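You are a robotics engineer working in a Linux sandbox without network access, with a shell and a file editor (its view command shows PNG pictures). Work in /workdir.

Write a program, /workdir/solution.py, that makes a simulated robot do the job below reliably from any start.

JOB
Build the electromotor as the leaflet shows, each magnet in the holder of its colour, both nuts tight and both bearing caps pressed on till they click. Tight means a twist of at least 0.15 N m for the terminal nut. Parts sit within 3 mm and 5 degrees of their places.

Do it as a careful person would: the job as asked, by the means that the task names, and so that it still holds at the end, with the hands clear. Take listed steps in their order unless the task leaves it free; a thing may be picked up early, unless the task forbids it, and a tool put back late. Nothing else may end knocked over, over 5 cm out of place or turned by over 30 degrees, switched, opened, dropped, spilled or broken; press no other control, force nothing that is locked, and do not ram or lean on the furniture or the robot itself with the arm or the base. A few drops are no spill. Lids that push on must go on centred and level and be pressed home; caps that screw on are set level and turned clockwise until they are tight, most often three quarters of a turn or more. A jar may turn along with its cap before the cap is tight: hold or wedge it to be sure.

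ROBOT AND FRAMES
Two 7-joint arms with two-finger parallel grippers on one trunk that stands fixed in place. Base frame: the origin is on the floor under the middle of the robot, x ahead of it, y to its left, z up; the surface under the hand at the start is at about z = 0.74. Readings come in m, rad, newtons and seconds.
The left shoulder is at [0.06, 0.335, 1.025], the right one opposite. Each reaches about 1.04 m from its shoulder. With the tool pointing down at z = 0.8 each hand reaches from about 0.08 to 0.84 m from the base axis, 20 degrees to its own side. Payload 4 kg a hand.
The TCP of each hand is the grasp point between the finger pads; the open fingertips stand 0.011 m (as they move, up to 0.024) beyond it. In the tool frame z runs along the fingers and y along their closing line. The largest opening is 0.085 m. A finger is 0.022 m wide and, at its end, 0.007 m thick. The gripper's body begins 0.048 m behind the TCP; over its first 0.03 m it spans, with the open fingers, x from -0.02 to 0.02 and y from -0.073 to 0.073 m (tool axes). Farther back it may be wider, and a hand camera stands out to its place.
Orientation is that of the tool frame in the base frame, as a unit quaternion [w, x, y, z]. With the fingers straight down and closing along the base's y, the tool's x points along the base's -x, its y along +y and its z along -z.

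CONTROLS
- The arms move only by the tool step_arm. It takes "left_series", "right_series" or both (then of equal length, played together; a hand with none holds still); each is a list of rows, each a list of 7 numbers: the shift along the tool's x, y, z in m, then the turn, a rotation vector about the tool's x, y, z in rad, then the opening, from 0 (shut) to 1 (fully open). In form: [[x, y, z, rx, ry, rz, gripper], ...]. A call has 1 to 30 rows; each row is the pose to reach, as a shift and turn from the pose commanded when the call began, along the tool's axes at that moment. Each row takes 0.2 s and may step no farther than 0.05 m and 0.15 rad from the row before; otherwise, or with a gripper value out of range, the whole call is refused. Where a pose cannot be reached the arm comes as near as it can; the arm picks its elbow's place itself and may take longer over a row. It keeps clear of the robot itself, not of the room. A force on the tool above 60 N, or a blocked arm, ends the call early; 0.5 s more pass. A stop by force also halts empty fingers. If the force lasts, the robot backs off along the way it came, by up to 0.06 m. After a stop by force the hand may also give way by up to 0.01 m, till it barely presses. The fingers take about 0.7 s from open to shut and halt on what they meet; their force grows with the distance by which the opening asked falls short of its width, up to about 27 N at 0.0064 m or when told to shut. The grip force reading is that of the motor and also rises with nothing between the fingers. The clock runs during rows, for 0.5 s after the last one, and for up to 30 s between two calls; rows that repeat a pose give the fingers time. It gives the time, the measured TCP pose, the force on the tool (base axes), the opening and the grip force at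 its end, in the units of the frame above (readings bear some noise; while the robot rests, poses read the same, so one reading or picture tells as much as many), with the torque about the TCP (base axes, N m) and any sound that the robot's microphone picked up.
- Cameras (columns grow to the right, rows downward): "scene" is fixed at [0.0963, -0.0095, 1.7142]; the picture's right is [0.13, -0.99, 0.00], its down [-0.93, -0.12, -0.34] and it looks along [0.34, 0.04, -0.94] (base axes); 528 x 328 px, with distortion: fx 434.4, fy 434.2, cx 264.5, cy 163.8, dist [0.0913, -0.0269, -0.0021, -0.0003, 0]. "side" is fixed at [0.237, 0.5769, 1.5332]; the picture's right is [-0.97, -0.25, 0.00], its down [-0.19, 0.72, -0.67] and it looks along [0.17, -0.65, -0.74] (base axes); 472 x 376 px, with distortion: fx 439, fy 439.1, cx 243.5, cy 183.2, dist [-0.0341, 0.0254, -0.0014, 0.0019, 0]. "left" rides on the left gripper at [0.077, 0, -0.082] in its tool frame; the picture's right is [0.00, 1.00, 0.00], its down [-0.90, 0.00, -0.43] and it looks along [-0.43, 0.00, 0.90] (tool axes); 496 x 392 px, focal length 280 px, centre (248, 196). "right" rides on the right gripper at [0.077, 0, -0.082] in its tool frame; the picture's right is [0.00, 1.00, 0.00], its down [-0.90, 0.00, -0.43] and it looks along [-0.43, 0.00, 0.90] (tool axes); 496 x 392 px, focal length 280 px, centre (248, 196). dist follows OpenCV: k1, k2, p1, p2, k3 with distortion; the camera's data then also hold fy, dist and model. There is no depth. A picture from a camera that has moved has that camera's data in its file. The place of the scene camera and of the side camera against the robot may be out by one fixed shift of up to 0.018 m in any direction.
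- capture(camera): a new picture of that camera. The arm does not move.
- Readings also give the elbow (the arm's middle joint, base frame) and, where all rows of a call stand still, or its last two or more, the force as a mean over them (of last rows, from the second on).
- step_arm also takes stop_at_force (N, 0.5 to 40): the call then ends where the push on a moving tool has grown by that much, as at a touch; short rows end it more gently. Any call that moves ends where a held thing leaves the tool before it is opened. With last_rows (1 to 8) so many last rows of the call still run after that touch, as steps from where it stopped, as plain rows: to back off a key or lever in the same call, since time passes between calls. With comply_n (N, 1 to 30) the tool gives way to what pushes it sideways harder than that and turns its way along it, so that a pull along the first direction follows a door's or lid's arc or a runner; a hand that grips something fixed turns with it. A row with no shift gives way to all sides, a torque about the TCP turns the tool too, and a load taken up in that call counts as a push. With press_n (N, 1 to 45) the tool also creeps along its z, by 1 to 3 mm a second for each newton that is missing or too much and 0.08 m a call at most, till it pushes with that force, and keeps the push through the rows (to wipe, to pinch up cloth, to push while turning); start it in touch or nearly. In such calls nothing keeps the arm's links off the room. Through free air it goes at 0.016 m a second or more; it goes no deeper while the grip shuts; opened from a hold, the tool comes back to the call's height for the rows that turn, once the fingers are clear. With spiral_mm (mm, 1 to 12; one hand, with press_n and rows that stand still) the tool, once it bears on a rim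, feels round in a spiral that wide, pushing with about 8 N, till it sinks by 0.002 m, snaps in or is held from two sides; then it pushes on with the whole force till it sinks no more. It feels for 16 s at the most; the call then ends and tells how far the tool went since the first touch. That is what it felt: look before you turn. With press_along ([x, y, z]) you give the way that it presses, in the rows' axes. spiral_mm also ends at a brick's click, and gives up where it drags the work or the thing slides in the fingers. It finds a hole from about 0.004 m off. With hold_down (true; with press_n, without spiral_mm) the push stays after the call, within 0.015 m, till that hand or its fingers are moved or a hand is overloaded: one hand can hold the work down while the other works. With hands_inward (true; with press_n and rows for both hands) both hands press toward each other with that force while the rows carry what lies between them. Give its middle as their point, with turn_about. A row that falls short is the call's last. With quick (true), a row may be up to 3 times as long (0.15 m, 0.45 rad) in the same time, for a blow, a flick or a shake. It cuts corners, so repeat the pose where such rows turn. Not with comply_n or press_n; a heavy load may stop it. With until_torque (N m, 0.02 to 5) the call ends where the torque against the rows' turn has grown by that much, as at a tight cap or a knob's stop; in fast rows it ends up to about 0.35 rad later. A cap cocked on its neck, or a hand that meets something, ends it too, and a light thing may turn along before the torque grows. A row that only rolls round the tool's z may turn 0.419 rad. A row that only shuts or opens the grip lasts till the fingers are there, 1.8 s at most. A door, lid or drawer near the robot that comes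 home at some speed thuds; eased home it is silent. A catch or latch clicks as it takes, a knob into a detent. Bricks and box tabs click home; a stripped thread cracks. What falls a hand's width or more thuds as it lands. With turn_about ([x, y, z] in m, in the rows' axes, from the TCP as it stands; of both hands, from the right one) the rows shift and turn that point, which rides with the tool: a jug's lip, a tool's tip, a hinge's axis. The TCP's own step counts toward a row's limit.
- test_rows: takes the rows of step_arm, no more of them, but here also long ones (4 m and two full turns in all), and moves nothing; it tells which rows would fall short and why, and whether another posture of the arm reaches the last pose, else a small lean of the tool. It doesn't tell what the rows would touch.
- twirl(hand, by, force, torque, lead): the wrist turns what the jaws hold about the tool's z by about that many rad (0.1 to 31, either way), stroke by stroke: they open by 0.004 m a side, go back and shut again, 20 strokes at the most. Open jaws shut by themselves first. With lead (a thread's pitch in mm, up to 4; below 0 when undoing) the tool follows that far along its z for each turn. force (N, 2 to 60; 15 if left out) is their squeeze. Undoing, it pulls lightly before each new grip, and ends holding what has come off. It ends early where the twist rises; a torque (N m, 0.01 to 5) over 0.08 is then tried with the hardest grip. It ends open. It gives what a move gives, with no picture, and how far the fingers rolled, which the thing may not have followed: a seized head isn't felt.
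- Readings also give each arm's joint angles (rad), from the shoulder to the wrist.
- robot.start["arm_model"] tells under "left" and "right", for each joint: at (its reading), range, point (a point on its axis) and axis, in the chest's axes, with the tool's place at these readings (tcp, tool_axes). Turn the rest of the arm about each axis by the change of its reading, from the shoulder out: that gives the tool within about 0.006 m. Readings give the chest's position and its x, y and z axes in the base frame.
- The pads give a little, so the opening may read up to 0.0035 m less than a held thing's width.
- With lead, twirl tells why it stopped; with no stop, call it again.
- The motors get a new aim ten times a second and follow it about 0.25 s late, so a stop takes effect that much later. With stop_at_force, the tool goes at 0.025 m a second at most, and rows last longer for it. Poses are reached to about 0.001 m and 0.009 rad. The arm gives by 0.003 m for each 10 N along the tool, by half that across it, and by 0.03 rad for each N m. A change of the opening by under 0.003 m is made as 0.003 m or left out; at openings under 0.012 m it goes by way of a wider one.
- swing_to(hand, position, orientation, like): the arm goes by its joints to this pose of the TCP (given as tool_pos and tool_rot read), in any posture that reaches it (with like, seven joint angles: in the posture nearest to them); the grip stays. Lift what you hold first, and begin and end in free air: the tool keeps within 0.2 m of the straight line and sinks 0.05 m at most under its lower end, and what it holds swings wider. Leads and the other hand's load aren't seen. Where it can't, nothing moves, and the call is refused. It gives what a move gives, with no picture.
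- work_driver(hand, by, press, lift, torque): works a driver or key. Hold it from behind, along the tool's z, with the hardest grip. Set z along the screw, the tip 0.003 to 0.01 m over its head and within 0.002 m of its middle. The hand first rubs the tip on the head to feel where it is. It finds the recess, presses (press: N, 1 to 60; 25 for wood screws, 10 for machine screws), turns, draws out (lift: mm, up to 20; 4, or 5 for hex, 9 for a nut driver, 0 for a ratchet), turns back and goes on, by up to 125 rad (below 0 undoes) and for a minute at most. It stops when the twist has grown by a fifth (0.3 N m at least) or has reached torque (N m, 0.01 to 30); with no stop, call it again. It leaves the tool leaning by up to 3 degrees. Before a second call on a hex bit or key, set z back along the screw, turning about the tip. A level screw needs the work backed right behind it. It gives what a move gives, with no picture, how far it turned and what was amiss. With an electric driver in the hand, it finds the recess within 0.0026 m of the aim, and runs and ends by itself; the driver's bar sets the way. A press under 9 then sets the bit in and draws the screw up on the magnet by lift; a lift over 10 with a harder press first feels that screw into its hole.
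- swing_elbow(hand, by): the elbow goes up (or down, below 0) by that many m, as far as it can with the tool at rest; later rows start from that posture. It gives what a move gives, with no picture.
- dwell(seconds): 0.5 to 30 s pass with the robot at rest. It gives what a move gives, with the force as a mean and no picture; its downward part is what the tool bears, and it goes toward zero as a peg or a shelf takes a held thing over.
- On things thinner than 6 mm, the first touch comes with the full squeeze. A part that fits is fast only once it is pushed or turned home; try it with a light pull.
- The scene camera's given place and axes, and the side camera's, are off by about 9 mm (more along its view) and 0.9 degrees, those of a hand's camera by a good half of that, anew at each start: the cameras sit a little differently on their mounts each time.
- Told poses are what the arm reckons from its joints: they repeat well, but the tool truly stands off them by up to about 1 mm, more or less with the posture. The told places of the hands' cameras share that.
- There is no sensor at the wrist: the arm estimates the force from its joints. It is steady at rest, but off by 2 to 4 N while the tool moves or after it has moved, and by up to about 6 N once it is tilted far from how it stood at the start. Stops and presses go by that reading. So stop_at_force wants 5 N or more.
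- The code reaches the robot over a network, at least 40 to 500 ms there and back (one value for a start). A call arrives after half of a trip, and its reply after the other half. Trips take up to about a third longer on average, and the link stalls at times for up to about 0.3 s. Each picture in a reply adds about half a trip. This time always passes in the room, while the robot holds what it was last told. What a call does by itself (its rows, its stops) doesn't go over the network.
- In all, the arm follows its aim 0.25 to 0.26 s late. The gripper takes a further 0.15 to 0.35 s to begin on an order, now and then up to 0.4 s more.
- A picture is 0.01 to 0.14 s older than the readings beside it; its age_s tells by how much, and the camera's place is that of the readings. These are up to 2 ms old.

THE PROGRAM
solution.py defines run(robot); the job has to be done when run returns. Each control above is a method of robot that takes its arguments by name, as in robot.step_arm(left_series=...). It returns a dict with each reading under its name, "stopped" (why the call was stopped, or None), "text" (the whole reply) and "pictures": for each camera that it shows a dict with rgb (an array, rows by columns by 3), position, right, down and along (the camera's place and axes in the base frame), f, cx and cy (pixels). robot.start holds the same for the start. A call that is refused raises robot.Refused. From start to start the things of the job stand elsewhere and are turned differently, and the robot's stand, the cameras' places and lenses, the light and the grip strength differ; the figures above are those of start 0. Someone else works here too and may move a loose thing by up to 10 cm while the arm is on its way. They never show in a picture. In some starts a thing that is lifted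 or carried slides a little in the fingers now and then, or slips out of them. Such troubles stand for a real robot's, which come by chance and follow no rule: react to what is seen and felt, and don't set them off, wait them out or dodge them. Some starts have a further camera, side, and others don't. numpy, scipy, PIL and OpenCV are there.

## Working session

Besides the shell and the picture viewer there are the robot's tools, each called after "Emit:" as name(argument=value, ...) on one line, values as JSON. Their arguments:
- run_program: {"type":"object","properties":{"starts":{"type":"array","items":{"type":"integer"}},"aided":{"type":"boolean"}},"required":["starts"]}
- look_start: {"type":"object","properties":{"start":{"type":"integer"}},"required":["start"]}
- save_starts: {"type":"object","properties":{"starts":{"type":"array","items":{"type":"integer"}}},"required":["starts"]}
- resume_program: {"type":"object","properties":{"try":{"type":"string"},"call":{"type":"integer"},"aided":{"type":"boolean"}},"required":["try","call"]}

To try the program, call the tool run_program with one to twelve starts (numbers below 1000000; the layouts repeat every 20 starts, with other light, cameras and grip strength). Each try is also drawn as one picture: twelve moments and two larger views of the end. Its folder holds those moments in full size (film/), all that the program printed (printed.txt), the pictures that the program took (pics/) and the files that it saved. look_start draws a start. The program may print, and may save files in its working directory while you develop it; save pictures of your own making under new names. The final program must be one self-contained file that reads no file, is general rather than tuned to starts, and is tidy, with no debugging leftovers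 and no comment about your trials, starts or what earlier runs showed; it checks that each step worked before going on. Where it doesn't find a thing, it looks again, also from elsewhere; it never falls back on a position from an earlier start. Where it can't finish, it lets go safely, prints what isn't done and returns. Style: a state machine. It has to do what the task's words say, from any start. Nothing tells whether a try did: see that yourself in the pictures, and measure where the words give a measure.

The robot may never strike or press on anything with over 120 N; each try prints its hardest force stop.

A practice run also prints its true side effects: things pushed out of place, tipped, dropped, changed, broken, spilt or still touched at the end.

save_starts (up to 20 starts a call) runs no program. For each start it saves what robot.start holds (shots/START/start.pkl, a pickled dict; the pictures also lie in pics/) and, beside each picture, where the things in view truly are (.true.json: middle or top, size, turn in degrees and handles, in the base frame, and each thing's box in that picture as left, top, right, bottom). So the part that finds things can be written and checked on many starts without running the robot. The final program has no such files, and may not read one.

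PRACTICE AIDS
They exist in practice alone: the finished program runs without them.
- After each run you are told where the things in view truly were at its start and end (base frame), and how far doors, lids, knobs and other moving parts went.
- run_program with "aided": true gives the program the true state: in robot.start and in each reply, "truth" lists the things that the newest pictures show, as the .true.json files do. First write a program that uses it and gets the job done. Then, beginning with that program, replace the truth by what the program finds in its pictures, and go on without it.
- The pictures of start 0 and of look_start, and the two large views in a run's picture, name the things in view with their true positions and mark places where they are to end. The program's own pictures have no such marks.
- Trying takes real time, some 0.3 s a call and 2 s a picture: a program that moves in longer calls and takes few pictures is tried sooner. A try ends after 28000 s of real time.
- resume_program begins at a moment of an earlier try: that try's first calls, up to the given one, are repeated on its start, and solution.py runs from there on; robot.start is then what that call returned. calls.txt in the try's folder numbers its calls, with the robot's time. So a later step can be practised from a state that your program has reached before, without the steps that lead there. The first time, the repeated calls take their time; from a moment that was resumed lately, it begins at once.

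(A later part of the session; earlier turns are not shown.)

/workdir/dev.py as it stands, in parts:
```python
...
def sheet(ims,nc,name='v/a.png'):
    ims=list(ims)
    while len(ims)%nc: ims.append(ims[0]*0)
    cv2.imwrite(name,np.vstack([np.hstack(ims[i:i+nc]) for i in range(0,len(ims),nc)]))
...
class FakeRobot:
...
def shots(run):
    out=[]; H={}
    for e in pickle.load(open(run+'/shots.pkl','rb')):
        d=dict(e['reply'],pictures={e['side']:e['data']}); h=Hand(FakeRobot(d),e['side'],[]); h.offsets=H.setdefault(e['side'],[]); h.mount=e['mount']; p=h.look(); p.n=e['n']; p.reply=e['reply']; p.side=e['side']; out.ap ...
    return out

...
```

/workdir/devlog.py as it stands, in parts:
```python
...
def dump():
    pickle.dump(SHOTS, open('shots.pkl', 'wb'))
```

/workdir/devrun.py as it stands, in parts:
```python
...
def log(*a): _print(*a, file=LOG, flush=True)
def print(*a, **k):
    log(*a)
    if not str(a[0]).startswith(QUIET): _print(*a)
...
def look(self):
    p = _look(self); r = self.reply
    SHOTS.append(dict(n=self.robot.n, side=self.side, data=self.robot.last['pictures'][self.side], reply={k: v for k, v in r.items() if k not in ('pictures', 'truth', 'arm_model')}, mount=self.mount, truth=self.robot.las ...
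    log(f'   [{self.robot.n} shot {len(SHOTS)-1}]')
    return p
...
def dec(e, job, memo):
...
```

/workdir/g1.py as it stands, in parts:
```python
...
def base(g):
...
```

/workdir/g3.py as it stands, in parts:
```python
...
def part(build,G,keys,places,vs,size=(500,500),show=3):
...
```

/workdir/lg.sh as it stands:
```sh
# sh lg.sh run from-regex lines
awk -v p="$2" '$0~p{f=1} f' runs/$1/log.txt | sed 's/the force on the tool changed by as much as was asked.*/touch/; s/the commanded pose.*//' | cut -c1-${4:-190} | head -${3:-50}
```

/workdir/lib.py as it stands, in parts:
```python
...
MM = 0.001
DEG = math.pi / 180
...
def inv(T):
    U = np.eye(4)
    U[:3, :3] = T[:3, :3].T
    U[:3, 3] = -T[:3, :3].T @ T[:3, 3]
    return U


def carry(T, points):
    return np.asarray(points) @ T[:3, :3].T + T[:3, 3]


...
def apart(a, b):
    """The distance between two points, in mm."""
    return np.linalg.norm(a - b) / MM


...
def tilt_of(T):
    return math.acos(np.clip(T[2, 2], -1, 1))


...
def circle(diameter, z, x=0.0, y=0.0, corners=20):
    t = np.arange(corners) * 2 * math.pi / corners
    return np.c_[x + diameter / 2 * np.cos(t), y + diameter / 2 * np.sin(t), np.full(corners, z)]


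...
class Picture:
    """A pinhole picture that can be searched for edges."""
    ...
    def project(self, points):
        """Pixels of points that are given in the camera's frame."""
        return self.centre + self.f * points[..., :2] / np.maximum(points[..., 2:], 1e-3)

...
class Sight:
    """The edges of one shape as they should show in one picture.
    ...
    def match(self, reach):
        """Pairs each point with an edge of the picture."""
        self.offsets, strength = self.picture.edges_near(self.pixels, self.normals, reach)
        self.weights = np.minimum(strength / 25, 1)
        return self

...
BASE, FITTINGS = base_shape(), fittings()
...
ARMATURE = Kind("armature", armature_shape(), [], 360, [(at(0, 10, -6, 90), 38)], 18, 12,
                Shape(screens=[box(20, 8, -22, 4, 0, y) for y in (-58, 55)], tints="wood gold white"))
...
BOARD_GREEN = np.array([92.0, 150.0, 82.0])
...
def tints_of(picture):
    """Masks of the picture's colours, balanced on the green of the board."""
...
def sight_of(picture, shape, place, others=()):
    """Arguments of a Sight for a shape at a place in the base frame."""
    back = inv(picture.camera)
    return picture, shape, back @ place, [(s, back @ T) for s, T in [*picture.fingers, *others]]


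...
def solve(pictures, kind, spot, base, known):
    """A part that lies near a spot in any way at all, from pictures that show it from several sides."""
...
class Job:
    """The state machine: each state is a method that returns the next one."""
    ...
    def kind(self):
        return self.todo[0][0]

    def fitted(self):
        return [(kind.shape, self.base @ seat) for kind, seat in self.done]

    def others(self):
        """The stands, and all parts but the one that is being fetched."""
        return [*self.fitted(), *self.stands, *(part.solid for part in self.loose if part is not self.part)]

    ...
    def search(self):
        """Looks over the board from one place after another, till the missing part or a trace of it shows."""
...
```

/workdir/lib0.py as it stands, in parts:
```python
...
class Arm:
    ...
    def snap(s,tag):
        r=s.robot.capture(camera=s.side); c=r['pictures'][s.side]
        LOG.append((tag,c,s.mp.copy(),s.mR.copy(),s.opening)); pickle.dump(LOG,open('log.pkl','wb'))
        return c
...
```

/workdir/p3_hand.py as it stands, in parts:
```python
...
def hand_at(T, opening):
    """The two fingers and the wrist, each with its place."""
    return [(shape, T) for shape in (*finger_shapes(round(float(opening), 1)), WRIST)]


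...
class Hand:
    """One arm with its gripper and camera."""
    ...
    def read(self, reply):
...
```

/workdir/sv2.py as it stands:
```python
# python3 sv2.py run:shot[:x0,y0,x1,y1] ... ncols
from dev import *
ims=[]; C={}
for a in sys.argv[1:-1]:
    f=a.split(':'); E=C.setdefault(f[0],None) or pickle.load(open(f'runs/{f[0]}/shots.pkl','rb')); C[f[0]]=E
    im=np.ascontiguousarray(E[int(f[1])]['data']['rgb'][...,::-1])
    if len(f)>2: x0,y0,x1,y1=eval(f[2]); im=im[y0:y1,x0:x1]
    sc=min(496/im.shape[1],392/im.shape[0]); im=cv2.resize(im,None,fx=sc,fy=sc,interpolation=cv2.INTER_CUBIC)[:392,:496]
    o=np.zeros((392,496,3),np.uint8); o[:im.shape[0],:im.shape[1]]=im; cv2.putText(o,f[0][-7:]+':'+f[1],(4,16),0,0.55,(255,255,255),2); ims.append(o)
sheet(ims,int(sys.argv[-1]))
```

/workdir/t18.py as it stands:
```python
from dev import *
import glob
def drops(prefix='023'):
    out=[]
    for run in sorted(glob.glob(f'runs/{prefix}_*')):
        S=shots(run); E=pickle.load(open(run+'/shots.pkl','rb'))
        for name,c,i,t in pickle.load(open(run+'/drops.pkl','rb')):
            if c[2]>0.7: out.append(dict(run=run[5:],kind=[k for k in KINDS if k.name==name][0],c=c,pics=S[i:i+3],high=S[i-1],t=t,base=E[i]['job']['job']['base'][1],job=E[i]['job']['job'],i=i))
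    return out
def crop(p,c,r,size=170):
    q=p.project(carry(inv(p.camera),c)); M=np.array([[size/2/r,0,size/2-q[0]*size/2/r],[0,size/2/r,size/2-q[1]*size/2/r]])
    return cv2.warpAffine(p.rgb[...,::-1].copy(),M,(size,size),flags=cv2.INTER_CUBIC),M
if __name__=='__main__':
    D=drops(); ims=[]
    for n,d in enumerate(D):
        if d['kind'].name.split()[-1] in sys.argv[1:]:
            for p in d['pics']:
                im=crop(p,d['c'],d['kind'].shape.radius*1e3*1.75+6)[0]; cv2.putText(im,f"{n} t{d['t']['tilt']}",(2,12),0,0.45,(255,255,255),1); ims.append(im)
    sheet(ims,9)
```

```bash
cd /workdir && python3 an2.py 026; grep -h inspect runs/026_start{7,9,11}/log.txt | cut -c1-120
```

```text
026_start1
   bearing post @0 AGL<lift>!SE{[-78 169 24] 0 s0.78}GLIR
   brush holder @98 AGL<seat>!SE{[23 -39 53] 22 s0.49}p1GDE{[26 -250 26] 0 s0.72}GLIR
   terminal nut @164 AGL<transit>!SE{[-44 -69 23] 180 s0.88}p-1GD(the right arm was stopped: stopped in row 6 (rig)!SE{[-3 -200 8] 180 s0.83}p0GD(the right arm was stopped: stopped in row 7 (rig)!SE{[-5 -248 7] 0 s0.90}G(the terminal nut is not between the fingers)!E{[10 -205 115] 149 s0.00}E{[-6 -166 7] 0 s0.92}GLIwTR
   terminal nut @297 AGL<seat>!SE{[44 -38 41] 0 s0.79}GIwTR
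   bearing cap @377 AGL<transit>!SE{[-10 134 6] 0 s0.86}GLICR
   red magnet @434 AGL<seat>!SE{[-79 62 14] 90 s0.92}p1GDE{[-5 247 19] 34 s0.00}SE{[-5 53 54] 91 s0.11}SSSSS ##no red magnet is to be found
026_start10
   bearing post @0 AGL<seat>!SE{[-79 236 24] 0 s0.79}GLIR
   bearing post @63 AE{[84 -199 29] 161 s0.41}SE{[-8 -19 25] 93 s0.74}p0GDE{[-11 -233 124] 108 s0.15}E{[27 -240 6] 90 s0.83}p1GDE{[26 -251 25] 180 s0.78}p0GDE{[-70 -191 6] 90 s0.81}p1GDE{[26 -249 24] 0 s0.75}GL<lift>!SE{[48 -254 12] 90 s0.85}p0GDE{[27 -250 12] 90 s0.82}p1GDE{[26 -250 25] 180 s0.77}p0GDE{[26 -249 12] 90 s0.82}p1GDE{[-7 -132 24] 0 s0.82}GLIR
   brush holder @338 AGL<seat>!SE{[15 -24 38] 90 s0.78}p0GDE{[-27 -152 25] 0 s0.77}GLIR
   brush holder @402 E{[28 -224 8] 90 s0.68}p1G(the brush holder is not between the fingers)!E{[28 -224 8] 90 s0.68}p1G(the brush holder is not between the fingers)!E{[28 -224 7] 90 s0.73}p1G(the brush holder is not between the fingers)!E{[28 -224 8] 90 s0.72}p1G(the brush holder is not between the fingers)!E{[28 -224 8] 90 s0.73}p1G(the brush holder is not between the fingers)!E{[28 -224 8] 90 s0.70}p1G(the brush holder is not between t
026_start11
   bearing post @0 AGL<lift>!SE{[-80 234 24] 0 s0.82}GLIR
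   bearing post @63 E{[-124 166 12] 90 s0.75}p0GDE{[-69 220 12] 90 s0.81}p1GDE{[-69 192 24] 0 s0.82}GLIR
   brush holder @139 AGL<lift>!SE{[-26 -151 26] 0 s0.77}GLIR
   terminal nut @242 AE{[-91 -264 7] 0 s0.86}GLIwTR
026_start2
   bearing post @42 AGL<seat>!SE{[-43 45 23] 90 s0.78}p1GD(the left arm was stopped: stopped in row 7 (left)!SE{[-106 186 12] 90 s0.78}p0GDE{[-70 191 12] 90 s0.78}p1GDE{[-68 194 24] 0 s0.76}GLIR
   brush holder @171 AGL(the right arm was stopped: stopped in row 5 (rig)!SE{[-17 -183 25] 0 s0.79}GLIR
   terminal nut @255 AGL(the right arm was stopped: stopped in row 5 (rig)!SE{[-50 -201 7] 0 s0.93}GLIwTwTR
   armature @326 AGL<lift>!SE{[92 -209 28] 0 s0.74}GL(the right arm was stopped: stopped in row 9 (rig)!SE{[216 -89 101] 0 s0.14}SE{[-224 47 140] 15 s0.08}SE{[-192 -2 150] 0 s0.14}SE{[-176 -237 150] 55 s0.08}SE{[106 30 135] 8 s0.12}SE{[-219 150 138] 26 s0.08} ##no armature is to be found
026_start5
   brush holder @75 AGL<transit>!SE{[-1 -120 26] 0 s0.74}GLIR
   armature @207 AGL<seat>!SE{[-0 51 62] 64 s0.10}SE{[28 -39 172] 0 s0.13}SE{[8 56 57] 56 s0.15}SE{[-215 147 140] 40 s0.07}SE{[22 38 157] 22 s0.14}SE{[-181 -281 145] 3 s0.07} ##no armature is to be found
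026_start7
   bearing post @0 AGL<transit>!SE{[-92 49 7] 90 s0.76}p1GDE{[-71 159 25] 0 s0.78}GLIR
   bearing post @88 AGL<transit>!SE{[-36 136 25] 0 s0.77}GL(the left arm was stopped: stopped in row 3 (left)!SE{[-73 117 13] 90 s0.77}p1GDE{[-70 190 25] 0 s0.78}GLIR
   bearing cap @335 AGL<transit>!SE{[7 53 49] 90 s0.37}E{[0 55 69] 0 s0.70}GICR
   red magnet @376 AGL<lift>!SE{[63 196 10] 90 s0.81}p1GDE{[-38 158 21] 0 s0.80}GLIR
026_start8
   bearing post @0 AGL<transit>!SE{[-19 143 7] 90 s0.78}p0GDE{[-70 160 7] 90 s0.81}p1GDE{[-69 160 25] 0 s0.78}GLIR
   brush holder @137 AGL<lift>!SE{[-29 -153 25] 0 s0.79}GLIR
   brush holder @173 AGL<seat>(row 1 steps farther than a row can; nothing move)!SE{[31 -38 41] 0 s0.39}SE{[-17 -269 -6] 117 s0.05}SE{[-77 -268 -7] 91 s0.05}SE{[69 237 38] 9 s0.15}SE{[-140 -196 118] 67 s0.09}SE{[-191 -31 114] 121 s0.11} ##no brush holder is to be found
026_start9
   brush holder @60 AGL<transit>!SE{[-27 -94 26] 0 s0.82}p1GDE{[-69 -159 26] 0 s0.78}GLIR
   armature @238 AGL<transit>!SE{[54 -118 19] 0 s0.82}GLIR
   red magnet @312 E{[70 240 21] 0 s0.76}GLI(the red magnet does not go into its seat)!LIR
   blue magnet @345 AGL<lift>!SE{[33 206 6] 90 s0.86}p1GDE{[-5 129 20] 0 s0.85}GLIR
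inspect call 454 t=957.8  left [ 30.5   9.4 118.2   0.5   0.  179. ] open 36.7 wrist -69
     refine inspect part moved [ 0.22  0.26 -0.2  -0.09  0.05  0.09] 0.9
  inspect bearing post [ 0.22  0.26 -0.2  -0.09  0.05  0.09] 0.9 [34, 23, 26]
     refine inspect part moved [ 0.56 -0.4   0.51 -0.17 -0.15 -0.1 ] 0.44
  inspect bearing post [ 0.56 -0.4   0.51 -0.17 -0.15 -0.1 ] 0.44 [0, 65, 68]
     refine inspect part moved [ 0.66  0.14  0.18  0.19 -0.69  0.04] 0.86
  inspect brush holder [ 0.66  0.14  0.18  0.19 -0.69  0.04] 0.86 [131, 122, 46]
     refine inspect part moved [ 0.15 -0.07  0.16 -0.4  -0.63  0.22] 0.9
  inspect brush holder [ 0.15 -0.07  0.16 -0.4  -0.63  0.22] 0.9 [164, 38, 159]
     refine inspect part moved [ 0.59  0.29  0.19  0.04 -0.39 -0.08] 0.91
  inspect terminal nut [ 0.59  0.29  0.19  0.04 -0.39 -0.08] 0.91 [120, 110, 120]
     refine inspect part moved [ 0.08  0.26 -0.04  0.    0.59 -0.01] 0.97
  inspect terminal nut [ 0.08  0.26 -0.04  0.    0.59 -0.01] 0.97 [120, 120, 108]
     refine inspect part moved [0.59 0.36 0.43 0.53 0.03 0.2 ] 0.79
  inspect armature [0.59 0.36 0.43 0.53 0.03 0.2 ] 0.79 [243, 184, 191]
     refine inspect part moved [ 0.59  0.18  0.32 -0.51 -0.23  0.18] 0.86
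  inspect bearing cap [ 0.59  0.18  0.32 -0.51 -0.23  0.18] 0.86 [98, 97, 98]
     refine inspect part moved [ 0.54 -0.18  0.11 -0.09 -0.41  0.03] 0.96
  inspect bearing cap [ 0.54 -0.18  0.11 -0.09 -0.41  0.03] 0.96 [98, 98, 98]
     refine inspect part moved [-0.04 -0.27 -0.05 -0.06  0.6   0.27] 0.74
  inspect red magnet [-0.04 -0.27 -0.05 -0.06  0.6   0.27] 0.74 [106, 110, 102]
     refine inspect part moved [ 1.03 -0.15  0.29 -0.1  -1.13 -0.35] 0.85
  inspect blue magnet [ 1.03 -0.15  0.29 -0.1  -1.13 -0.35] 0.85 [109, 103, 110]
inspect call 409 t=861.6  left [ 32.1  10.6 117.5  -0.3   0.6 179.9] open 37.2 wrist -32
     refine inspect part moved [ 0.05  0.2  -0.14 -0.07  0.05 -0.21] 0.96
  inspect bearing post [ 0.05  0.2  -0.14 -0.07  0.05 -0.21] 0.96 [26, 24, 24]
     refine inspect part moved [-0.37  0.1   0.    0.11 -0.01 -0.17] 0.44
  inspect bearing post [-0.37  0.1   0.    0.11 -0.01 -0.17] 0.44 [0, 65, 63]
     refine inspect part moved [ 0.16 -0.01 -0.52  0.04  0.39  0.17] 0.9
  inspect brush holder [ 0.16 -0.01 -0.52  0.04  0.39  0.17] 0.9 [128, 157, 43]
     refine inspect part moved [ 0.63 -0.53 -0.44 -0.35 -0.74  0.54] 0.93
  inspect brush holder [ 0.63 -0.53 -0.44 -0.35 -0.74  0.54] 0.93 [165, 41, 153]
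     refine inspect part moved [-0.3   0.24 -0.52  0.07 -0.28  0.03] 0.95
  inspect terminal nut [-0.3   0.24 -0.52  0.07 -0.28  0.03] 0.95 [120, 110, 120]
     refine inspect part moved [-0.23  0.34 -0.65  0.44  0.04  0.  ] 0.96
  inspect terminal nut [-0.23  0.34 -0.65  0.44  0.04  0.  ] 0.96 [120, 120, 114]
     refine inspect part moved [ 0.06 -0.11  0.01  0.62  0.03 -0.24] 0.78
  inspect armature [ 0.06 -0.11  0.01  0.62  0.03 -0.24] 0.78 [248, 191, 191]
     refine inspect part moved [ 0.01 -0.08 -0.49 -0.15  0.22 -0.15] 0.89
  inspect bearing cap [ 0.01 -0.08 -0.49 -0.15  0.22 -0.15] 0.89 [98, 98, 98]
     refine inspect part moved [-0.07  0.28 -0.38  0.3   0.43 -0.12] 0.98
  inspect bearing cap [-0.07  0.28 -0.38  0.3   0.43 -0.12] 0.98 [98, 98, 98]
     refine inspect part moved [-0.35 -0.08 -0.43 -0.11  0.37  0.84] 0.73
  inspect red magnet [-0.35 -0.08 -0.43 -0.11  0.37  0.84] 0.73 [107, 108, 102]
     refine inspect part moved [ 0.7   0.05  0.03 -0.03 -1.11 -0.28] 0.75
  inspect blue magnet [ 0.7   0.05  0.03 -0.03 -1.11 -0.28] 0.75 [109, 103, 110]
inspect call 387 t=905.2  left [  32.3   10.   118.6    0.5   -0.1 -178.1] open 36.9 wrist -41
     refine inspect part moved [ 0.52 -0.04 -0.02  0.07  0.03 -0.24] 0.72
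  inspect bearing post [ 0.52 -0.04 -0.02  0.07  0.03 -0.24] 0.72 [45, 21, 24]
     refine inspect part moved [-0.   -0.4   1.88 -0.79  0.06 -0.4 ] 0.57
  inspect bearing post [-0.   -0.4   1.88 -0.79  0.06 -0.4 ] 0.57 [0, 42, 53]
     refine inspect part moved [-0.35 -0.25 -0.08 -0.3  -0.53  0.84] 0.83
  inspect brush holder [-0.35 -0.25 -0.08 -0.3  -0.53  0.84] 0.83 [139, 140, 55]
     refine inspect part moved [ 0.25 -0.54 -0.36 -0.47 -1.25  0.41] 0.93
  inspect brush holder [ 0.25 -0.54 -0.36 -0.47 -1.25  0.41] 0.93 [167, 48, 152]
     refine inspect part moved [ 0.02 -0.07 -0.27  0.28 -0.42  0.07] 0.93
  inspect terminal nut [ 0.02 -0.07 -0.27  0.28 -0.42  0.07] 0.93 [120, 110, 120]
     refine inspect part moved [-0.19  0.05 -0.5   0.37  0.19  0.  ] 0.97
  inspect terminal nut [-0.19  0.05 -0.5   0.37  0.19  0.  ] 0.97 [120, 120, 106]
     refine inspect part moved [ 0.22  0.23 -0.18  0.62  0.    0.09] 0.76
  inspect armature [ 0.22  0.23 -0.18  0.62  0.    0.09] 0.76 [245, 193, 194]
     refine inspect part moved [ 0.05 -0.29 -0.03 -0.21  0.22 -0.29] 0.84
  inspect bearing cap [ 0.05 -0.29 -0.03 -0.21  0.22 -0.29] 0.84 [98, 98, 98]
     refine inspect part moved [ 0.06 -0.35 -0.25 -0.36  0.39 -0.5 ] 0.95
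  inspect bearing cap [ 0.06 -0.35 -0.25 -0.36  0.39 -0.5 ] 0.95 [97, 98, 98]
     refine inspect part moved [-0.52 -0.32 -0.95 -0.37  0.4   0.09] 0.83
  inspect red magnet [-0.52 -0.32 -0.95 -0.37  0.4   0.09] 0.83 [106, 108, 102]
     refine inspect part moved [ 0.74 -0.13 -0.37  0.01 -0.89  0.14] 0.89
  inspect blue magnet [ 0.74 -0.13 -0.37  0.01 -0.89  0.14] 0.89 [107, 102, 107]
```

```bash
cd /workdir && sh lg.sh 026_start1 "^DROP red" 52 200 | grep -v "^choose" | tail -36
```

```text
   [457 shot 122]
     truth [([-79, 62, 14], 90)]
     seen magnet t90 [-79, 65, 5] 100 s0.41
     solved [-79.  62.  14.] from [-77.  64.  15.] tilt 90 s0.92
   [458 test] every row is in reach
     pinch width 30.0 tilt 50 cam 0.55 side -0.53 put up 1 tilt 50 4.6s
grasp call 458 t=1025.9 red magnet left [-76.8  63.8 112.2   0.2  -0.1 134.6] open 85.1 wrist -10
   [462 shot 123]
     truth [([-79, 62, 14], 90)]
     refine grasp part moved [-0.1   0.18  0.    0.04 -0.03  0.  ] 0.87
     refine grasp part moved [ 0.34  0.05  0.5   0.06 -1.02  1.33] 0.77
   [464 shot 124]
     truth [([-78, 62, 14], 90)]
     refine grasp part moved [ 0.08  0.13 -0.44  0.17 -0.11  0.  ] 0.61
set_down call 464 t=1044.3 red magnet left [-91.5  42.7  34.1   6.9 -55.8  94.7] open 30.0 wrist -15
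   [467 shot 125]
     in hand [-0.56 -0.01  0.73] [0.22 0.03 0.2 ] 0.8
   [468 test] every row is in reach
   [472 shot 126]
     in hand [-4.83  0.14 -3.4 ] [-0.39 17.04  1.29] 0.85
slid [ 4.3  0.5 -4.8 -0.4 17.   1.3]
examine call 474 t=1066.6 red magnet left [ -17.9  230.    47.    34.3   19.6 -117.3] open 38.0 wrist -125
   [478 shot 127]
     truth [([-2, 260, 5], 90)]
   [481 shot 128]
     truth [([-2, 260, 5], 90)]
   [483 shot 129]
     truth [([-2, 260, 5], 90)]
     seen magnet t90 [-2, 261, 5] 62 s0.81
     solved [ -5. 247.  19.] from [ -6. 250.  20.] tilt 34 s0.00
search call 483 t=1083.9 red magnet left [ -5.5 249.8 117.2   0.1  -0.4 159.8] open 85.1 wrist -10
   [485 shot 130]
     truth [([-2, 260, 5], 90)]
     seen magnet t90 [-3, 261, 5] 63 s0.80; magnet t0 [71, 166, 20] 1 s0.79
   [487 shot 131]
     truth [([-2, 260, 5], 90)]
```

```bash
cd /workdir && python3 sv2.py 026_start1:123 026_start1:124 026_start1:125 026_start1:126 026_start1:127 026_start1:129 3; cat dev.py | head -70; cat t20.py
```

```text
import pickle,sys
from lib import *
np.set_printoptions(precision=2,suppress=True,linewidth=160)
def q2R(q): return Rotation.from_quat([q[1],q[2],q[3],q[0]]).as_matrix()
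def overlay(items,sc=5,pad=15,size=None,gamma=0.75):
    """items: list of Sight (same picture)"""
    pic=items[0].picture; P=np.vstack([s.pixels for s in items]+[np.zeros((0,2))])
    if len(P)==0: P=np.array([[248,196.]])
    lo=np.maximum(P.min(0)-pad,0).astype(int); hi=np.minimum(P.max(0)+pad,pic.size).astype(int)
    if size: sc=min(size[0]/(hi-lo)[0],size[1]/(hi-lo)[1])
    im=(255*(pic.rgb[lo[1]:hi[1],lo[0]:hi[0],::-1]/255.)**gamma).astype(np.uint8)
    im=cv2.resize(im,None,fx=sc,fy=sc,interpolation=cv2.INTER_CUBIC)
    for s in items:
        s.match(2)
        for p,n,o,w in zip(s.pixels,s.normals,s.offsets,s.weights):
            q=(p-lo+0.5)*sc-0.5
            cv2.circle(im,tuple(np.rint(q*16).astype(int)),22,(255,255,0) if w>0.25 and abs(o)<1 else (255,0,255),-1,cv2.LINE_AA,4)
    if size:
        out=np.zeros((size[1],size[0],3),np.uint8); im=im[:size[1],:size[0]]; out[:im.shape[0],:im.shape[1]]=im; im=out
    return im
def sheet(ims,nc,name='v/a.png'):
    ims=list(ims)
    while len(ims)%nc: ims.append(ims[0]*0)
    cv2.imwrite(name,np.vstack([np.hstack(ims[i:i+nc]) for i in range(0,len(ims),nc)]))
from scipy.optimize import least_squares
def geomfit(build,G,keys,terms,nx,reaches=(3,2,1.5,1.5),xprior=0.05):
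    """terms(x)-> list of (pic, seen, others); x extra params (mm / mrad)"""
    G=dict(G); X=np.zeros(nx)
    mk=lambda g: build(type('G',(),g))
    for reach in reaches:
        sh=mk(G); ss=[Sight(p,sh,S,o).match(reach) for p,S,o in terms(X*1e-3)]; C={}
        def res(x):
            k=tuple(x[:len(keys)])
            if k not in C: C[k]=mk({**G,**{n:G[n]+x[j] for j,n in enumerate(keys)}})
            out=[]
            for s,(p,S,o) in zip(ss,terms((X+x[len(keys):])*1e-3)):
                e=C[k].edges[sh.edge[s.index]]
                a=p.project(carry(S,e[:,0])); b=p.project(carry(S,e[:,1])); q=s.pixels+s.normals*s.offsets[:,None]
                d=(b-a)/np.linalg.norm(b-a,axis=1,keepdims=True); out.append(((q-a)[:,0]*d[:,1]-(q-a)[:,1]*d[:,0])*np.sqrt(s.weights))
            return np.r_[np.concatenate(out),x[:len(keys)]*0.3,(X+x[len(keys):])*xprior]
        r=least_squares(res,np.zeros(len(keys)+nx),loss='cauchy',f_scale=0.4,max_nfev=8)
        G.update({k:round(G[k]+float(r.x[j]),2) for j,k in enumerate(keys)}); X=X+r.x[len(keys):]
    print('median',np.median(abs(r.fun)).round(3),G)
    return G,X*1e-3,mk(G)
class FakeRobot:
    def __init__(s,d): s.start=d
    def capture(s,camera): return s.start
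    def dwell(s,seconds): return s.start
def start_pic(n,side):
    d=pickle.load(open(f'shots/{n}/start.pkl','rb')); d.setdefault('text',''); h=Hand(FakeRobot(d),side,[]); return h,h.look()
U=np.array([1e3,1e3,1e3,57.3,57.3,57.3])

def shots(run):
    out=[]; H={}
    for e in pickle.load(open(run+'/shots.pkl','rb')):
        d=dict(e['reply'],pictures={e['side']:e['data']}); h=Hand(FakeRobot(d),e['side'],[]); h.offsets=H.setdefault(e['side'],[]); h.mount=e['mount']; p=h.look(); p.n=e['n']; p.reply=e['reply']; p.side=e['side']; out.append(p)
    return out

def truth(n):
    import json,glob
    out={}
    for f in sorted(glob.glob(f'shots/{n}/pics/*.true.json')):
        for t in json.load(open(f))['things']: out[(t['name'],tuple(t['centre']))]=t
    return list(out.values())

def picks(run):
    """(kind index, [hover, open, shut] shot numbers) for each grasp in a run"""
    import re
    out=[]; last=None; cur=None
    for l in open(run+'/log.txt'):
from t18 import *
import time
D=drops(); ims=[]; sel=[int(a) for a in sys.argv[1:]] or range(len(D))
def known_of(d):
    j=d['job']; out=[]
    for e in j['stands'][1]: out.append((KINDS[e[1][0][1]].stand,e[1][1][1]))
    for e in j['loose'][1]:
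        k=KINDS[e[2]]
        if np.linalg.norm(carry(e[3],k.shape.middle)-d['c'])>0.015 and e[5]>0.5: out.append((k.shape,e[3]))
    return out
for n in sel:
    d=D[n]; t=time.time(); k=d['kind']; rng=np.random.default_rng(n)
    part=solve(d['pics'],k,d['c']+rng.normal(0,0.004,3),d['base'],known_of(d))
    tilt=tilt_of(part.place)/DEG if k is not ARMATURE else math.acos(part.place[2,1])/DEG
    err=np.linalg.norm(part.middle-d['c'])*1e3
    bad=abs(tilt-d['t']['tilt'])>6 and not (k is ARMATURE and abs(180-tilt-d['t']['tilt'])<6)
    print(n,k.name[-8:],'s%.2f'%part.score,'err %.1f'%err,'tilt %.0f/%d'%(tilt,d['t']['tilt']),'%.1fs'%(time.time()-t),'BAD' if bad or err>3 else '')
    for p in d['pics']:
        im,M=crop(p,d['c'],k.shape.radius*1e3*1.75+6,128); s=Sight(*sight_of(p,k.shape,part.place,[(BASE,d['base'])])).match(2)
        for q,o,w in zip(s.pixels,s.offsets,s.weights): cv2.circle(im,tuple(np.rint((M@np.r_[q,1])*16).astype(int)),12,(255,255,0) if w>0.25 and abs(o)<1 else (255,0,255),-1,cv2.LINE_AA,4)
        cv2.putText(im,f"{n}",(2,12),0,0.45,(255,255,255),1); ims.append(im)
sheet(ims,12)
```

View /workdir/v/a.png

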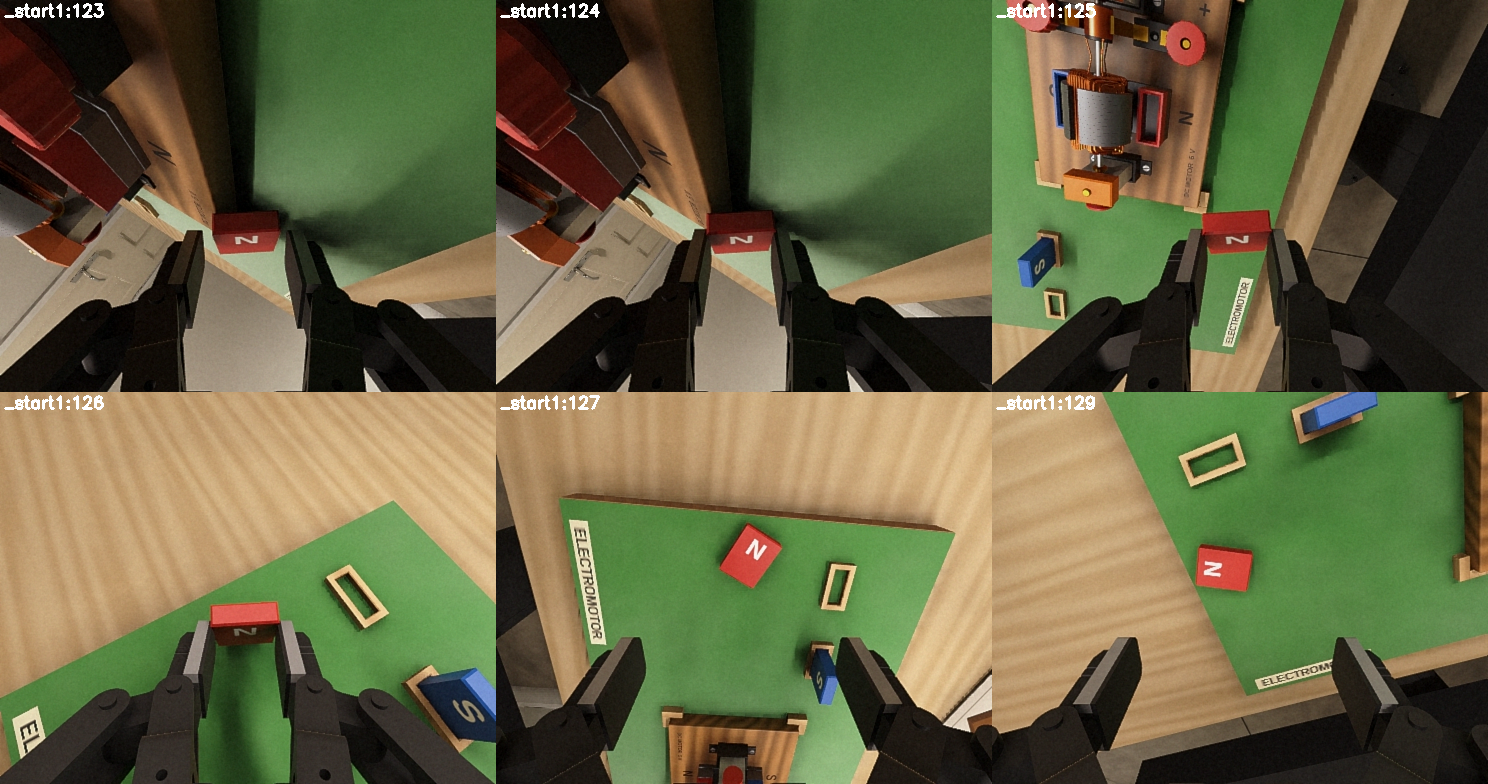

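```bash
cd /workdir && cat > cases.py <<'E'
# all examine cases of runs, with truth
from dev import *
import re,glob,os
exec(open('devrun.py').read().split('def dec(')[1].join(['def dec(','']).split('def snapshot')[0])
WORD={'red magnet':'red mag','blue magnet':'blue mag'}
def job_of(snap):
    j=Job.__new__(Job); j.hands=[None,None]; memo={}
    for k,e in snap['job'].items(): setattr(j,k,dec(e,j,memo))
    return j
def load(run):
    E=pickle.load(open(run+'/shots.pkl','rb')); H={}; P=[]
    for e in E:
        d=dict(e['reply'],pictures={e['side']:e['data']}); h=Hand(FakeRobot(d),e['side'],[]); h.offsets=H.setdefault(e['side'],[]); h.mount=e['mount']
        Picture.__init__, keep = (lambda s,data: (setattr(s,'data',data), setattr(s,'told',told(data)))[0]), Picture.__init__
        try: p=h.look()
        finally: Picture.__init__=keep
        P.append(p)
    return E,P
def told(data):
    T=np.eye(4); T[:3,:3]=Rotation.from_matrix(np.c_[data['right'],data['down'],data['along']]).as_matrix(); T[:3,3]=data['position']; return T
def full(c):
    p=Picture(c['data']); p.hand,p.camera=c['hand'],c['camera']; p.fingers=hand_at(p.hand,c['opening'])[:2]; return p
def slim(e,p): return dict(data=e['data'],hand=p.hand,camera=p.camera,opening=e['reply'][e['side']+'_opening']/MM)
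def collect(prefix):
    out=[]
    for run in sorted(glob.glob(f'runs/{prefix}*')):
        E,P=load(run); last=[]; srch=[]; state=''
        for l in open(run+'/log.txt'):
            m=re.match(r'(\w+) call',l)
            if m:
                state=m[1]
                if state=='search': srch=[]
            m=re.search(r'shot (\d+)\]',l)
            if m:
                last.append(int(m[1]))
                if state=='search': srch.append(int(m[1]))
            if 'solved' in l:
                ns=last[-3:]; snap=E[ns[-1]]['job']; j=job_of(snap); spot=j.part.middle
                ts=[t for n in srch+ns for t in E[n]['truth'] or [] if WORD.get(j.kind.name,j.kind.name) in t['name']]
                t=min(ts[::-1],key=lambda t:round(apart(np.array(t['centre']),spot)/5),default=None)
                out.append(dict(name=f'{run[5:8]}_{run.split("start")[1]}:{ns[0]}',pics=[slim(E[n],P[n]) for n in ns],search=[slim(E[n],P[n]) for n in srch],snap=snap,t=t,line=l.strip())); srch=[]
    return out
def cases(*prefixes):
    out=[]
    for a in prefixes:
        f=f'/tmp/cases{a}.pkl'
        if not os.path.exists(f): pickle.dump(collect(a),open(f,'wb'))
        out+=pickle.load(open(f,'rb'))
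    return out
def crop(p,c,mm,size):
    seen=carry(inv(p.camera),c); q=p.project(seen); r=p.f*mm*MM/np.linalg.norm(seen); s=size/(2*r)
    M=np.array([[s,0,size/2-s*q[0]],[0,s,size/2-s*q[1]]]); return cv2.warpAffine(np.ascontiguousarray(p.rgb[...,::-1]),M,(size,size),flags=cv2.INTER_CUBIC),M
if __name__=='__main__':
    for i,c in enumerate(cases(*sys.argv[1:])):
        j=job_of(c['snap']); t=c['t']
        print(i,c['name'],j.kind.name[-6:],(carry(inv(j.base),np.array(t['centre']))/MM).round().astype(int).tolist() if t else None,t and t.get('tilt'),c['line'].split('tilt')[1],end=' | ' if i%3<2 else '\n')
E
python3 cases.py 025 026
```

```text
0 025_0:21 g post [-22, 133, 6] 90  90 s0.79 | 1 025_0:28 g post [-69, 191, 24] 0  0 s0.78 | 2 025_0:69 ng cap [-9, 176, 7] 0  0 s0.89
3 025_1:16 g post [-80, 170, 24] 0  0 s0.81 | 4 025_1:39 holder [-31, -38, 41] 0  90 s0.04 | 5 025_1:44 holder [-31, -38, 41] 0  123 s0.06
6 025_1:50 holder [23, -41, 52] 24  24 s0.47 | 7 025_1:57 holder [42, -224, 25] 0  0 s0.78 | 8 025_1:68 al nut [-35, -75, 23] 180  180 s0.91
9 025_1:75 al nut [-68, -159, 12] 90  90 s0.78 | 10 025_1:82 al nut [-70, -159, 7] 0  0 s0.90 | 11 025_2:21 g post [-72, 123, 12] 90  90 s0.78
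12 025_2:25 g post [-72, 123, 12] 90  90 s0.78 | 13 025_2:29 g post [-72, 123, 12] 90  90 s0.77 | 14 025_2:33 g post [-72, 123, 12] 90  90 s0.77
15 025_2:37 g post [-72, 123, 12] 90  90 s0.77 | 16 025_2:41 g post [-72, 123, 12] 90  90 s0.79 | 17 025_2:45 g post [-72, 123, 12] 90  90 s0.78
18 025_2:49 g post [-72, 123, 12] 90  90 s0.78 | 19 025_2:53 g post [-72, 123, 12] 90  90 s0.79 | 20 025_2:57 g post [-72, 123, 12] 90  90 s0.80
21 025_2:61 g post [-72, 123, 12] 90  90 s0.79 | 22 025_2:65 g post [-72, 123, 12] 90  90 s0.79 | 23 025_4:25 holder [-27, -205, 26] 0  0 s0.63
24 025_4:32 holder [-28, -123, 26] 0  0 s0.76 | 25 025_4:38 holder [-27, -122, 26] 0  0 s0.79 | 26 025_4:80 magnet [51, 140, 15] 90  90 s0.95
27 025_4:87 magnet [-71, 250, 20] 0  0 s0.88 | 28 025_5:32 holder [-1, -119, 26] 0  0 s0.79 | 29 025_6:21 g post [-43, 152, 24] 0  0 s0.73
30 025_6:32 holder [-26, -150, 26] 0  0 s0.82 | 31 025_6:49 al nut [-90, -265, 8] 0  0 s0.91 | 32 025_6:66 ng cap [0, -58, 68] 0  143 s0.06
33 026_1:16 g post [-79, 169, 24] 0  0 s0.78 | 34 026_1:39 holder [23, -39, 52] 21  22 s0.49 | 35 026_1:46 holder [26, -251, 26] 0  0 s0.72
36 026_1:57 al nut [-44, -68, 23] 180  180 s0.88 | 37 026_1:64 al nut [-3, -200, 7] 180  180 s0.83 | 38 026_1:71 al nut [-5, -247, 7] 0  0 s0.90
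39 026_1:75 al nut [-6, -166, 7] 0  149 s0.00 | 40 026_1:78 al nut [-6, -166, 7] 0  0 s0.92 | 41 026_1:89 al nut [44, -38, 41] 0  0 s0.79
42 026_1:104 ng cap [-10, 135, 7] 0  0 s0.86 | 43 026_1:120 magnet [-79, 62, 14] 90  90 s0.92 | 44 026_1:127 magnet [-2, 260, 5] 90  34 s0.00
45 026_1:139 magnet [-2, 260, 5] 90  91 s0.11 | 46 026_10:16 g post [-80, 235, 24] 0  0 s0.79 | 47 026_10:24 g post [-1, -58, 40] 0  161 s0.41
48 026_10:30 g post [-8, -19, 24] 92  93 s0.74 | 49 026_10:37 g post [28, -240, 6] 90  108 s0.15 | 50 026_10:40 g post [28, -240, 6] 90  90 s0.83
51 026_10:47 g post [27, -251, 24] 0  180 s0.78 | 52 026_10:54 g post [-70, -191, 6] 90  90 s0.81 | 53 026_10:61 g post [27, -249, 24] 0  0 s0.75
54 026_10:67 g post [49, -255, 12] 90  90 s0.85 | 55 026_10:74 g post [28, -250, 12] 90  90 s0.82 | 56 026_10:81 g post [26, -250, 24] 0  180 s0.77
57 026_10:88 g post [26, -249, 12] 90  90 s0.82 | 58 026_10:95 g post [-7, -132, 24] 0  0 s0.82 | 59 026_10:106 holder [15, -24, 39] 90  90 s0.78
60 026_10:113 holder [-27, -152, 25] 0  0 s0.77 | 61 026_10:120 holder [28, -224, 8] 90  90 s0.68 | 62 026_10:124 holder [28, -224, 8] 90  90 s0.68
63 026_10:128 holder [28, -224, 8] 90  90 s0.73 | 64 026_10:132 holder [28, -224, 8] 90  90 s0.72 | 65 026_10:136 holder [28, -224, 8] 90  90 s0.73
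66 026_10:140 holder [28, -224, 8] 90  90 s0.70 | 67 026_10:144 holder [28, -224, 8] 90  90 s0.70 | 68 026_10:148 holder [28, -224, 8] 90  90 s0.70
69 026_10:152 holder [28, -224, 8] 90  90 s0.71 | 70 026_10:156 holder [28, -224, 8] 90  90 s0.70 | 71 026_10:160 holder [28, -224, 8] 90  90 s0.70
72 026_10:167 holder [13, -213, 8] 90  90 s0.68 | 73 026_10:174 holder [-70, -190, 25] 0  0 s0.79 | 74 026_11:17 g post [-79, 235, 25] 0  0 s0.82
75 026_11:24 g post [-123, 166, 13] 90  90 s0.75 | 76 026_11:31 g post [-68, 221, 13] 90  90 s0.81 | 77 026_11:38 g post [-68, 192, 25] 0  0 s0.82
78 026_11:49 holder [-25, -151, 26] 0  0 s0.77 | 79 026_11:69 al nut [-91, -265, 7] 0  0 s0.86 | 80 026_2:21 g post [-44, 44, 23] 92  90 s0.78
81 026_2:29 g post [-106, 186, 12] 90  90 s0.78 | 82 026_2:36 g post [-70, 190, 12] 90  90 s0.78 | 83 026_2:43 g post [-67, 193, 24] 0  0 s0.76
84 026_2:59 holder [-18, -183, 26] 0  0 s0.79 | 85 026_2:75 al nut [-50, -200, 8] 0  0 s0.93 | 86 026_2:87 mature [91, -207, 28] 90  0 s0.74
87 026_2:101 mature [180, 7, -6] 90  0 s0.14 | 88 026_2:107 mature [180, 7, -6] 90  15 s0.08 | 89 026_2:111 mature [180, 7, -6] 90  0 s0.14
90 026_2:116 mature [180, 7, -6] 90  55 s0.08 | 91 026_2:128 mature [180, 7, -6] 90  8 s0.12 | 92 026_2:134 mature [180, 7, -6] 90  26 s0.08
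93 026_5:31 holder [-1, -119, 26] 0  0 s0.74 | 94 026_5:54 mature [0, 3, 55] 90  64 s0.10 | 95 026_5:60 mature [0, 3, 55] 90  0 s0.13
96 026_5:67 mature [0, 3, 55] 90  56 s0.15 | 97 026_5:73 mature [0, 3, 55] 90  40 s0.07 | 98 026_5:83 mature [0, 3, 55] 90  22 s0.14
99 026_5:89 mature [0, 3, 55] 90  3 s0.07 | 100 026_7:16 g post [-92, 49, 7] 90  90 s0.76 | 101 026_7:23 g post [-70, 160, 25] 0  0 s0.78
102 026_7:34 g post [-36, 136, 25] 0  0 s0.77 | 103 026_7:40 g post [-73, 117, 13] 90  90 s0.77 | 104 026_7:47 g post [-69, 191, 25] 0  0 s0.78
105 026_7:88 ng cap [1, 56, 69] 0  90 s0.37 | 106 026_7:91 ng cap [1, 56, 69] 0  0 s0.70 | 107 026_7:101 magnet [63, 197, 9] 90  90 s0.81
108 026_7:108 magnet [-38, 158, 21] 0  0 s0.80 | 109 026_8:16 g post [-19, 143, 7] 90  90 s0.78 | 110 026_8:23 g post [-70, 160, 7] 90  90 s0.81
111 026_8:30 g post [-69, 160, 25] 0  0 s0.78 | 112 026_8:46 holder [-28, -153, 25] 0  0 s0.79 | 113 026_8:57 holder [31, -38, 41] 0  0 s0.39
114 026_8:62 holder [-31, -38, 41] 0  117 s0.05 | 115 026_8:67 holder [-31, -38, 41] 0  91 s0.05 | 116 026_8:79 holder [31, -38, 41] 0  9 s0.15
117 026_8:91 holder [-31, -38, 41] 0  67 s0.09 | 118 026_8:100 holder [-31, -38, 41] 0  121 s0.11 | 119 026_9:27 holder [-28, -93, 25] 0  0 s0.82
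120 026_9:34 holder [-69, -159, 25] 0  0 s0.78 | 121 026_9:60 mature [56, -118, 19] 90  0 s0.82 | 122 026_9:77 magnet [70, 239, 20] 0  0 s0.76
123 026_9:92 magnet [33, 206, 5] 90  90 s0.86 | 124 026_9:99 magnet [-5, 129, 20] 0  0 s0.85 | 
```

```bash
cd /workdir && cat > t23.py <<'E'
# solve on examine cases: python3 t23.py [-v] n...   (no n: all distinct true ones)
from cases import *
import time
C=cases(*os.environ.get('RUNS','025 026').split()); view='-v' in sys.argv; sel=[int(a) for a in sys.argv[1:] if a!='-v']; ims=[]; seen=set(); bad=0; tot=0
def setup(c):
    j=job_of(c['snap']); ctr=np.array(c['t']['centre']); j.loose=[p for p in j.loose if p is j.part or apart(p.middle,ctr)>15]
    return j,ctr,[full(p) for p in c['pics']]
if __name__=='__main__':
  for n in sel or range(len(C)):
    c=C[n]
    if not c['t']: continue
    j,ctr,P=setup(c); k=j.kind; spot=j.part.middle
    key=(c['name'].split(':')[0],tuple((ctr*200).round()))
    if not sel and (apart(spot,ctr)>60 or key in seen or any(apart(carry(T,s.middle),ctr)<5 for s,T in j.fitted())): continue
    seen.add(key); t=time.time()
    part=j.solve_case(P,spot) if hasattr(j,'solve_case') else solve(P,k,spot,j.base,j.others(),*([j.base@j.todo[0][1]] if solve.__code__.co_argcount>5 else []))
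    tilt=tilt_of(part.place)/DEG if k is not ARMATURE else math.acos(part.place[2,1])/DEG
    err=apart(part.middle,ctr); wrong=err>3.5 or abs(tilt-c['t']['tilt'])>7 and not (k is ARMATURE and abs(180-tilt-c['t']['tilt'])<6)
    tot+=1; bad+=wrong or part.score<0.45
    if sel or wrong or part.score<0.6: print(n,k.name[-8:],'s%.2f'%part.score,'err %.1f'%err,'tilt %.0f/%d'%(tilt,c['t']['tilt']),'%.1fs'%(time.time()-t),'BAD' if wrong else '',flush=True)
    if view:
      for p in P:
        im,M=crop(p,ctr,k.shape.radius*1e3*1.3+6,200); s=Sight(*sight_of(p,k.shape,part.place,[(BASE,j.base),*j.others()])).match(2)
        for q,o,w in zip(s.pixels,s.offsets,s.weights): cv2.circle(im,tuple(np.rint((M@np.r_[q,1])*16).astype(int)),12,(255,255,0) if w>0.25 and abs(o)<1 else (255,0,255),-1,cv2.LINE_AA,4)
        cv2.putText(im,f"{n}",(2,12),0,0.45,(255,255,255),1); ims.append(im)
  print(bad,'bad of',tot)
  if view: sheet(ims,6)
E
python3 t23.py -v 51 56 53 55 61 105 113 94
```

```text
51 ing post s0.78 err 1.3 tilt 180/0 4.0s BAD
56 ing post s0.77 err 1.2 tilt 180/0 3.9s BAD
53 ing post s0.75 err 0.6 tilt 0/0 3.9s 
55 ing post s0.82 err 0.6 tilt 90/90 4.0s 
61 h holder s0.68 err 0.3 tilt 90/90 4.4s 
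105 ring cap s0.45 err 3.4 tilt 90/0 3.3s BAD
113 h holder s0.39 err 0.5 tilt 0/0 3.9s 
94 armature s0.10 err 48.8 tilt 154/90 6.0s BAD
5 bad of 8
```

View /workdir/v/a.png

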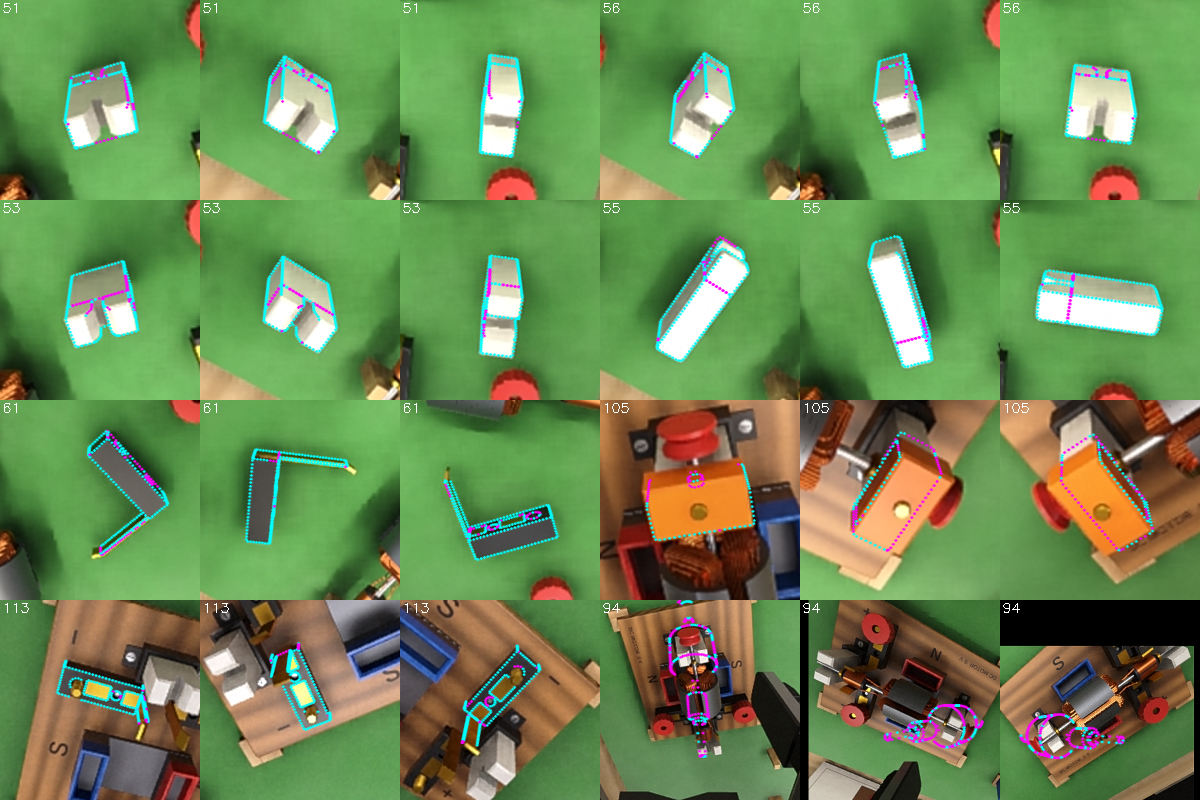

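```bash
cd /workdir && cat > t24.py <<'E'
from cases import *
import t18
C=cases('025','026'); D=t18.drops()
P=[full(C[87]['search'][0]),full(C[87]['search'][-1]),full(C[87]['pics'][0]),full(C[94]['search'][0]),full(C[94]['pics'][0]),D[37]['pics'][1],full(C[43]['pics'][0]),full(C[121]['pics'][0])]
ims=[]
for p in P:
    r,g,b=np.moveaxis(p.smooth+8,2,0); board=p.smooth[(g>1.2*r)&(g>1.2*b)]; gains=BOARD_GREEN/np.median(board,0) if len(board)>2000 else 1
    r,g,b=np.moveaxis(p.smooth*gains+8,2,0); u,v=np.log(r/g),np.log(g/b); t=tints_of(p)
    im=p.rgb[...,::-1].copy(); im[(u>0.6)&~t['red']]=(255,255,0); im[(u>0.72)&~t['red']]=(255,0,0); im[t['red']]=(255,0,255); ims.append(cv2.resize(im,None,fx=.8,fy=.8,interpolation=cv2.INTER_AREA))
sheet(ims,4)
E
python3 t24.py
```

```text
(no output)
```

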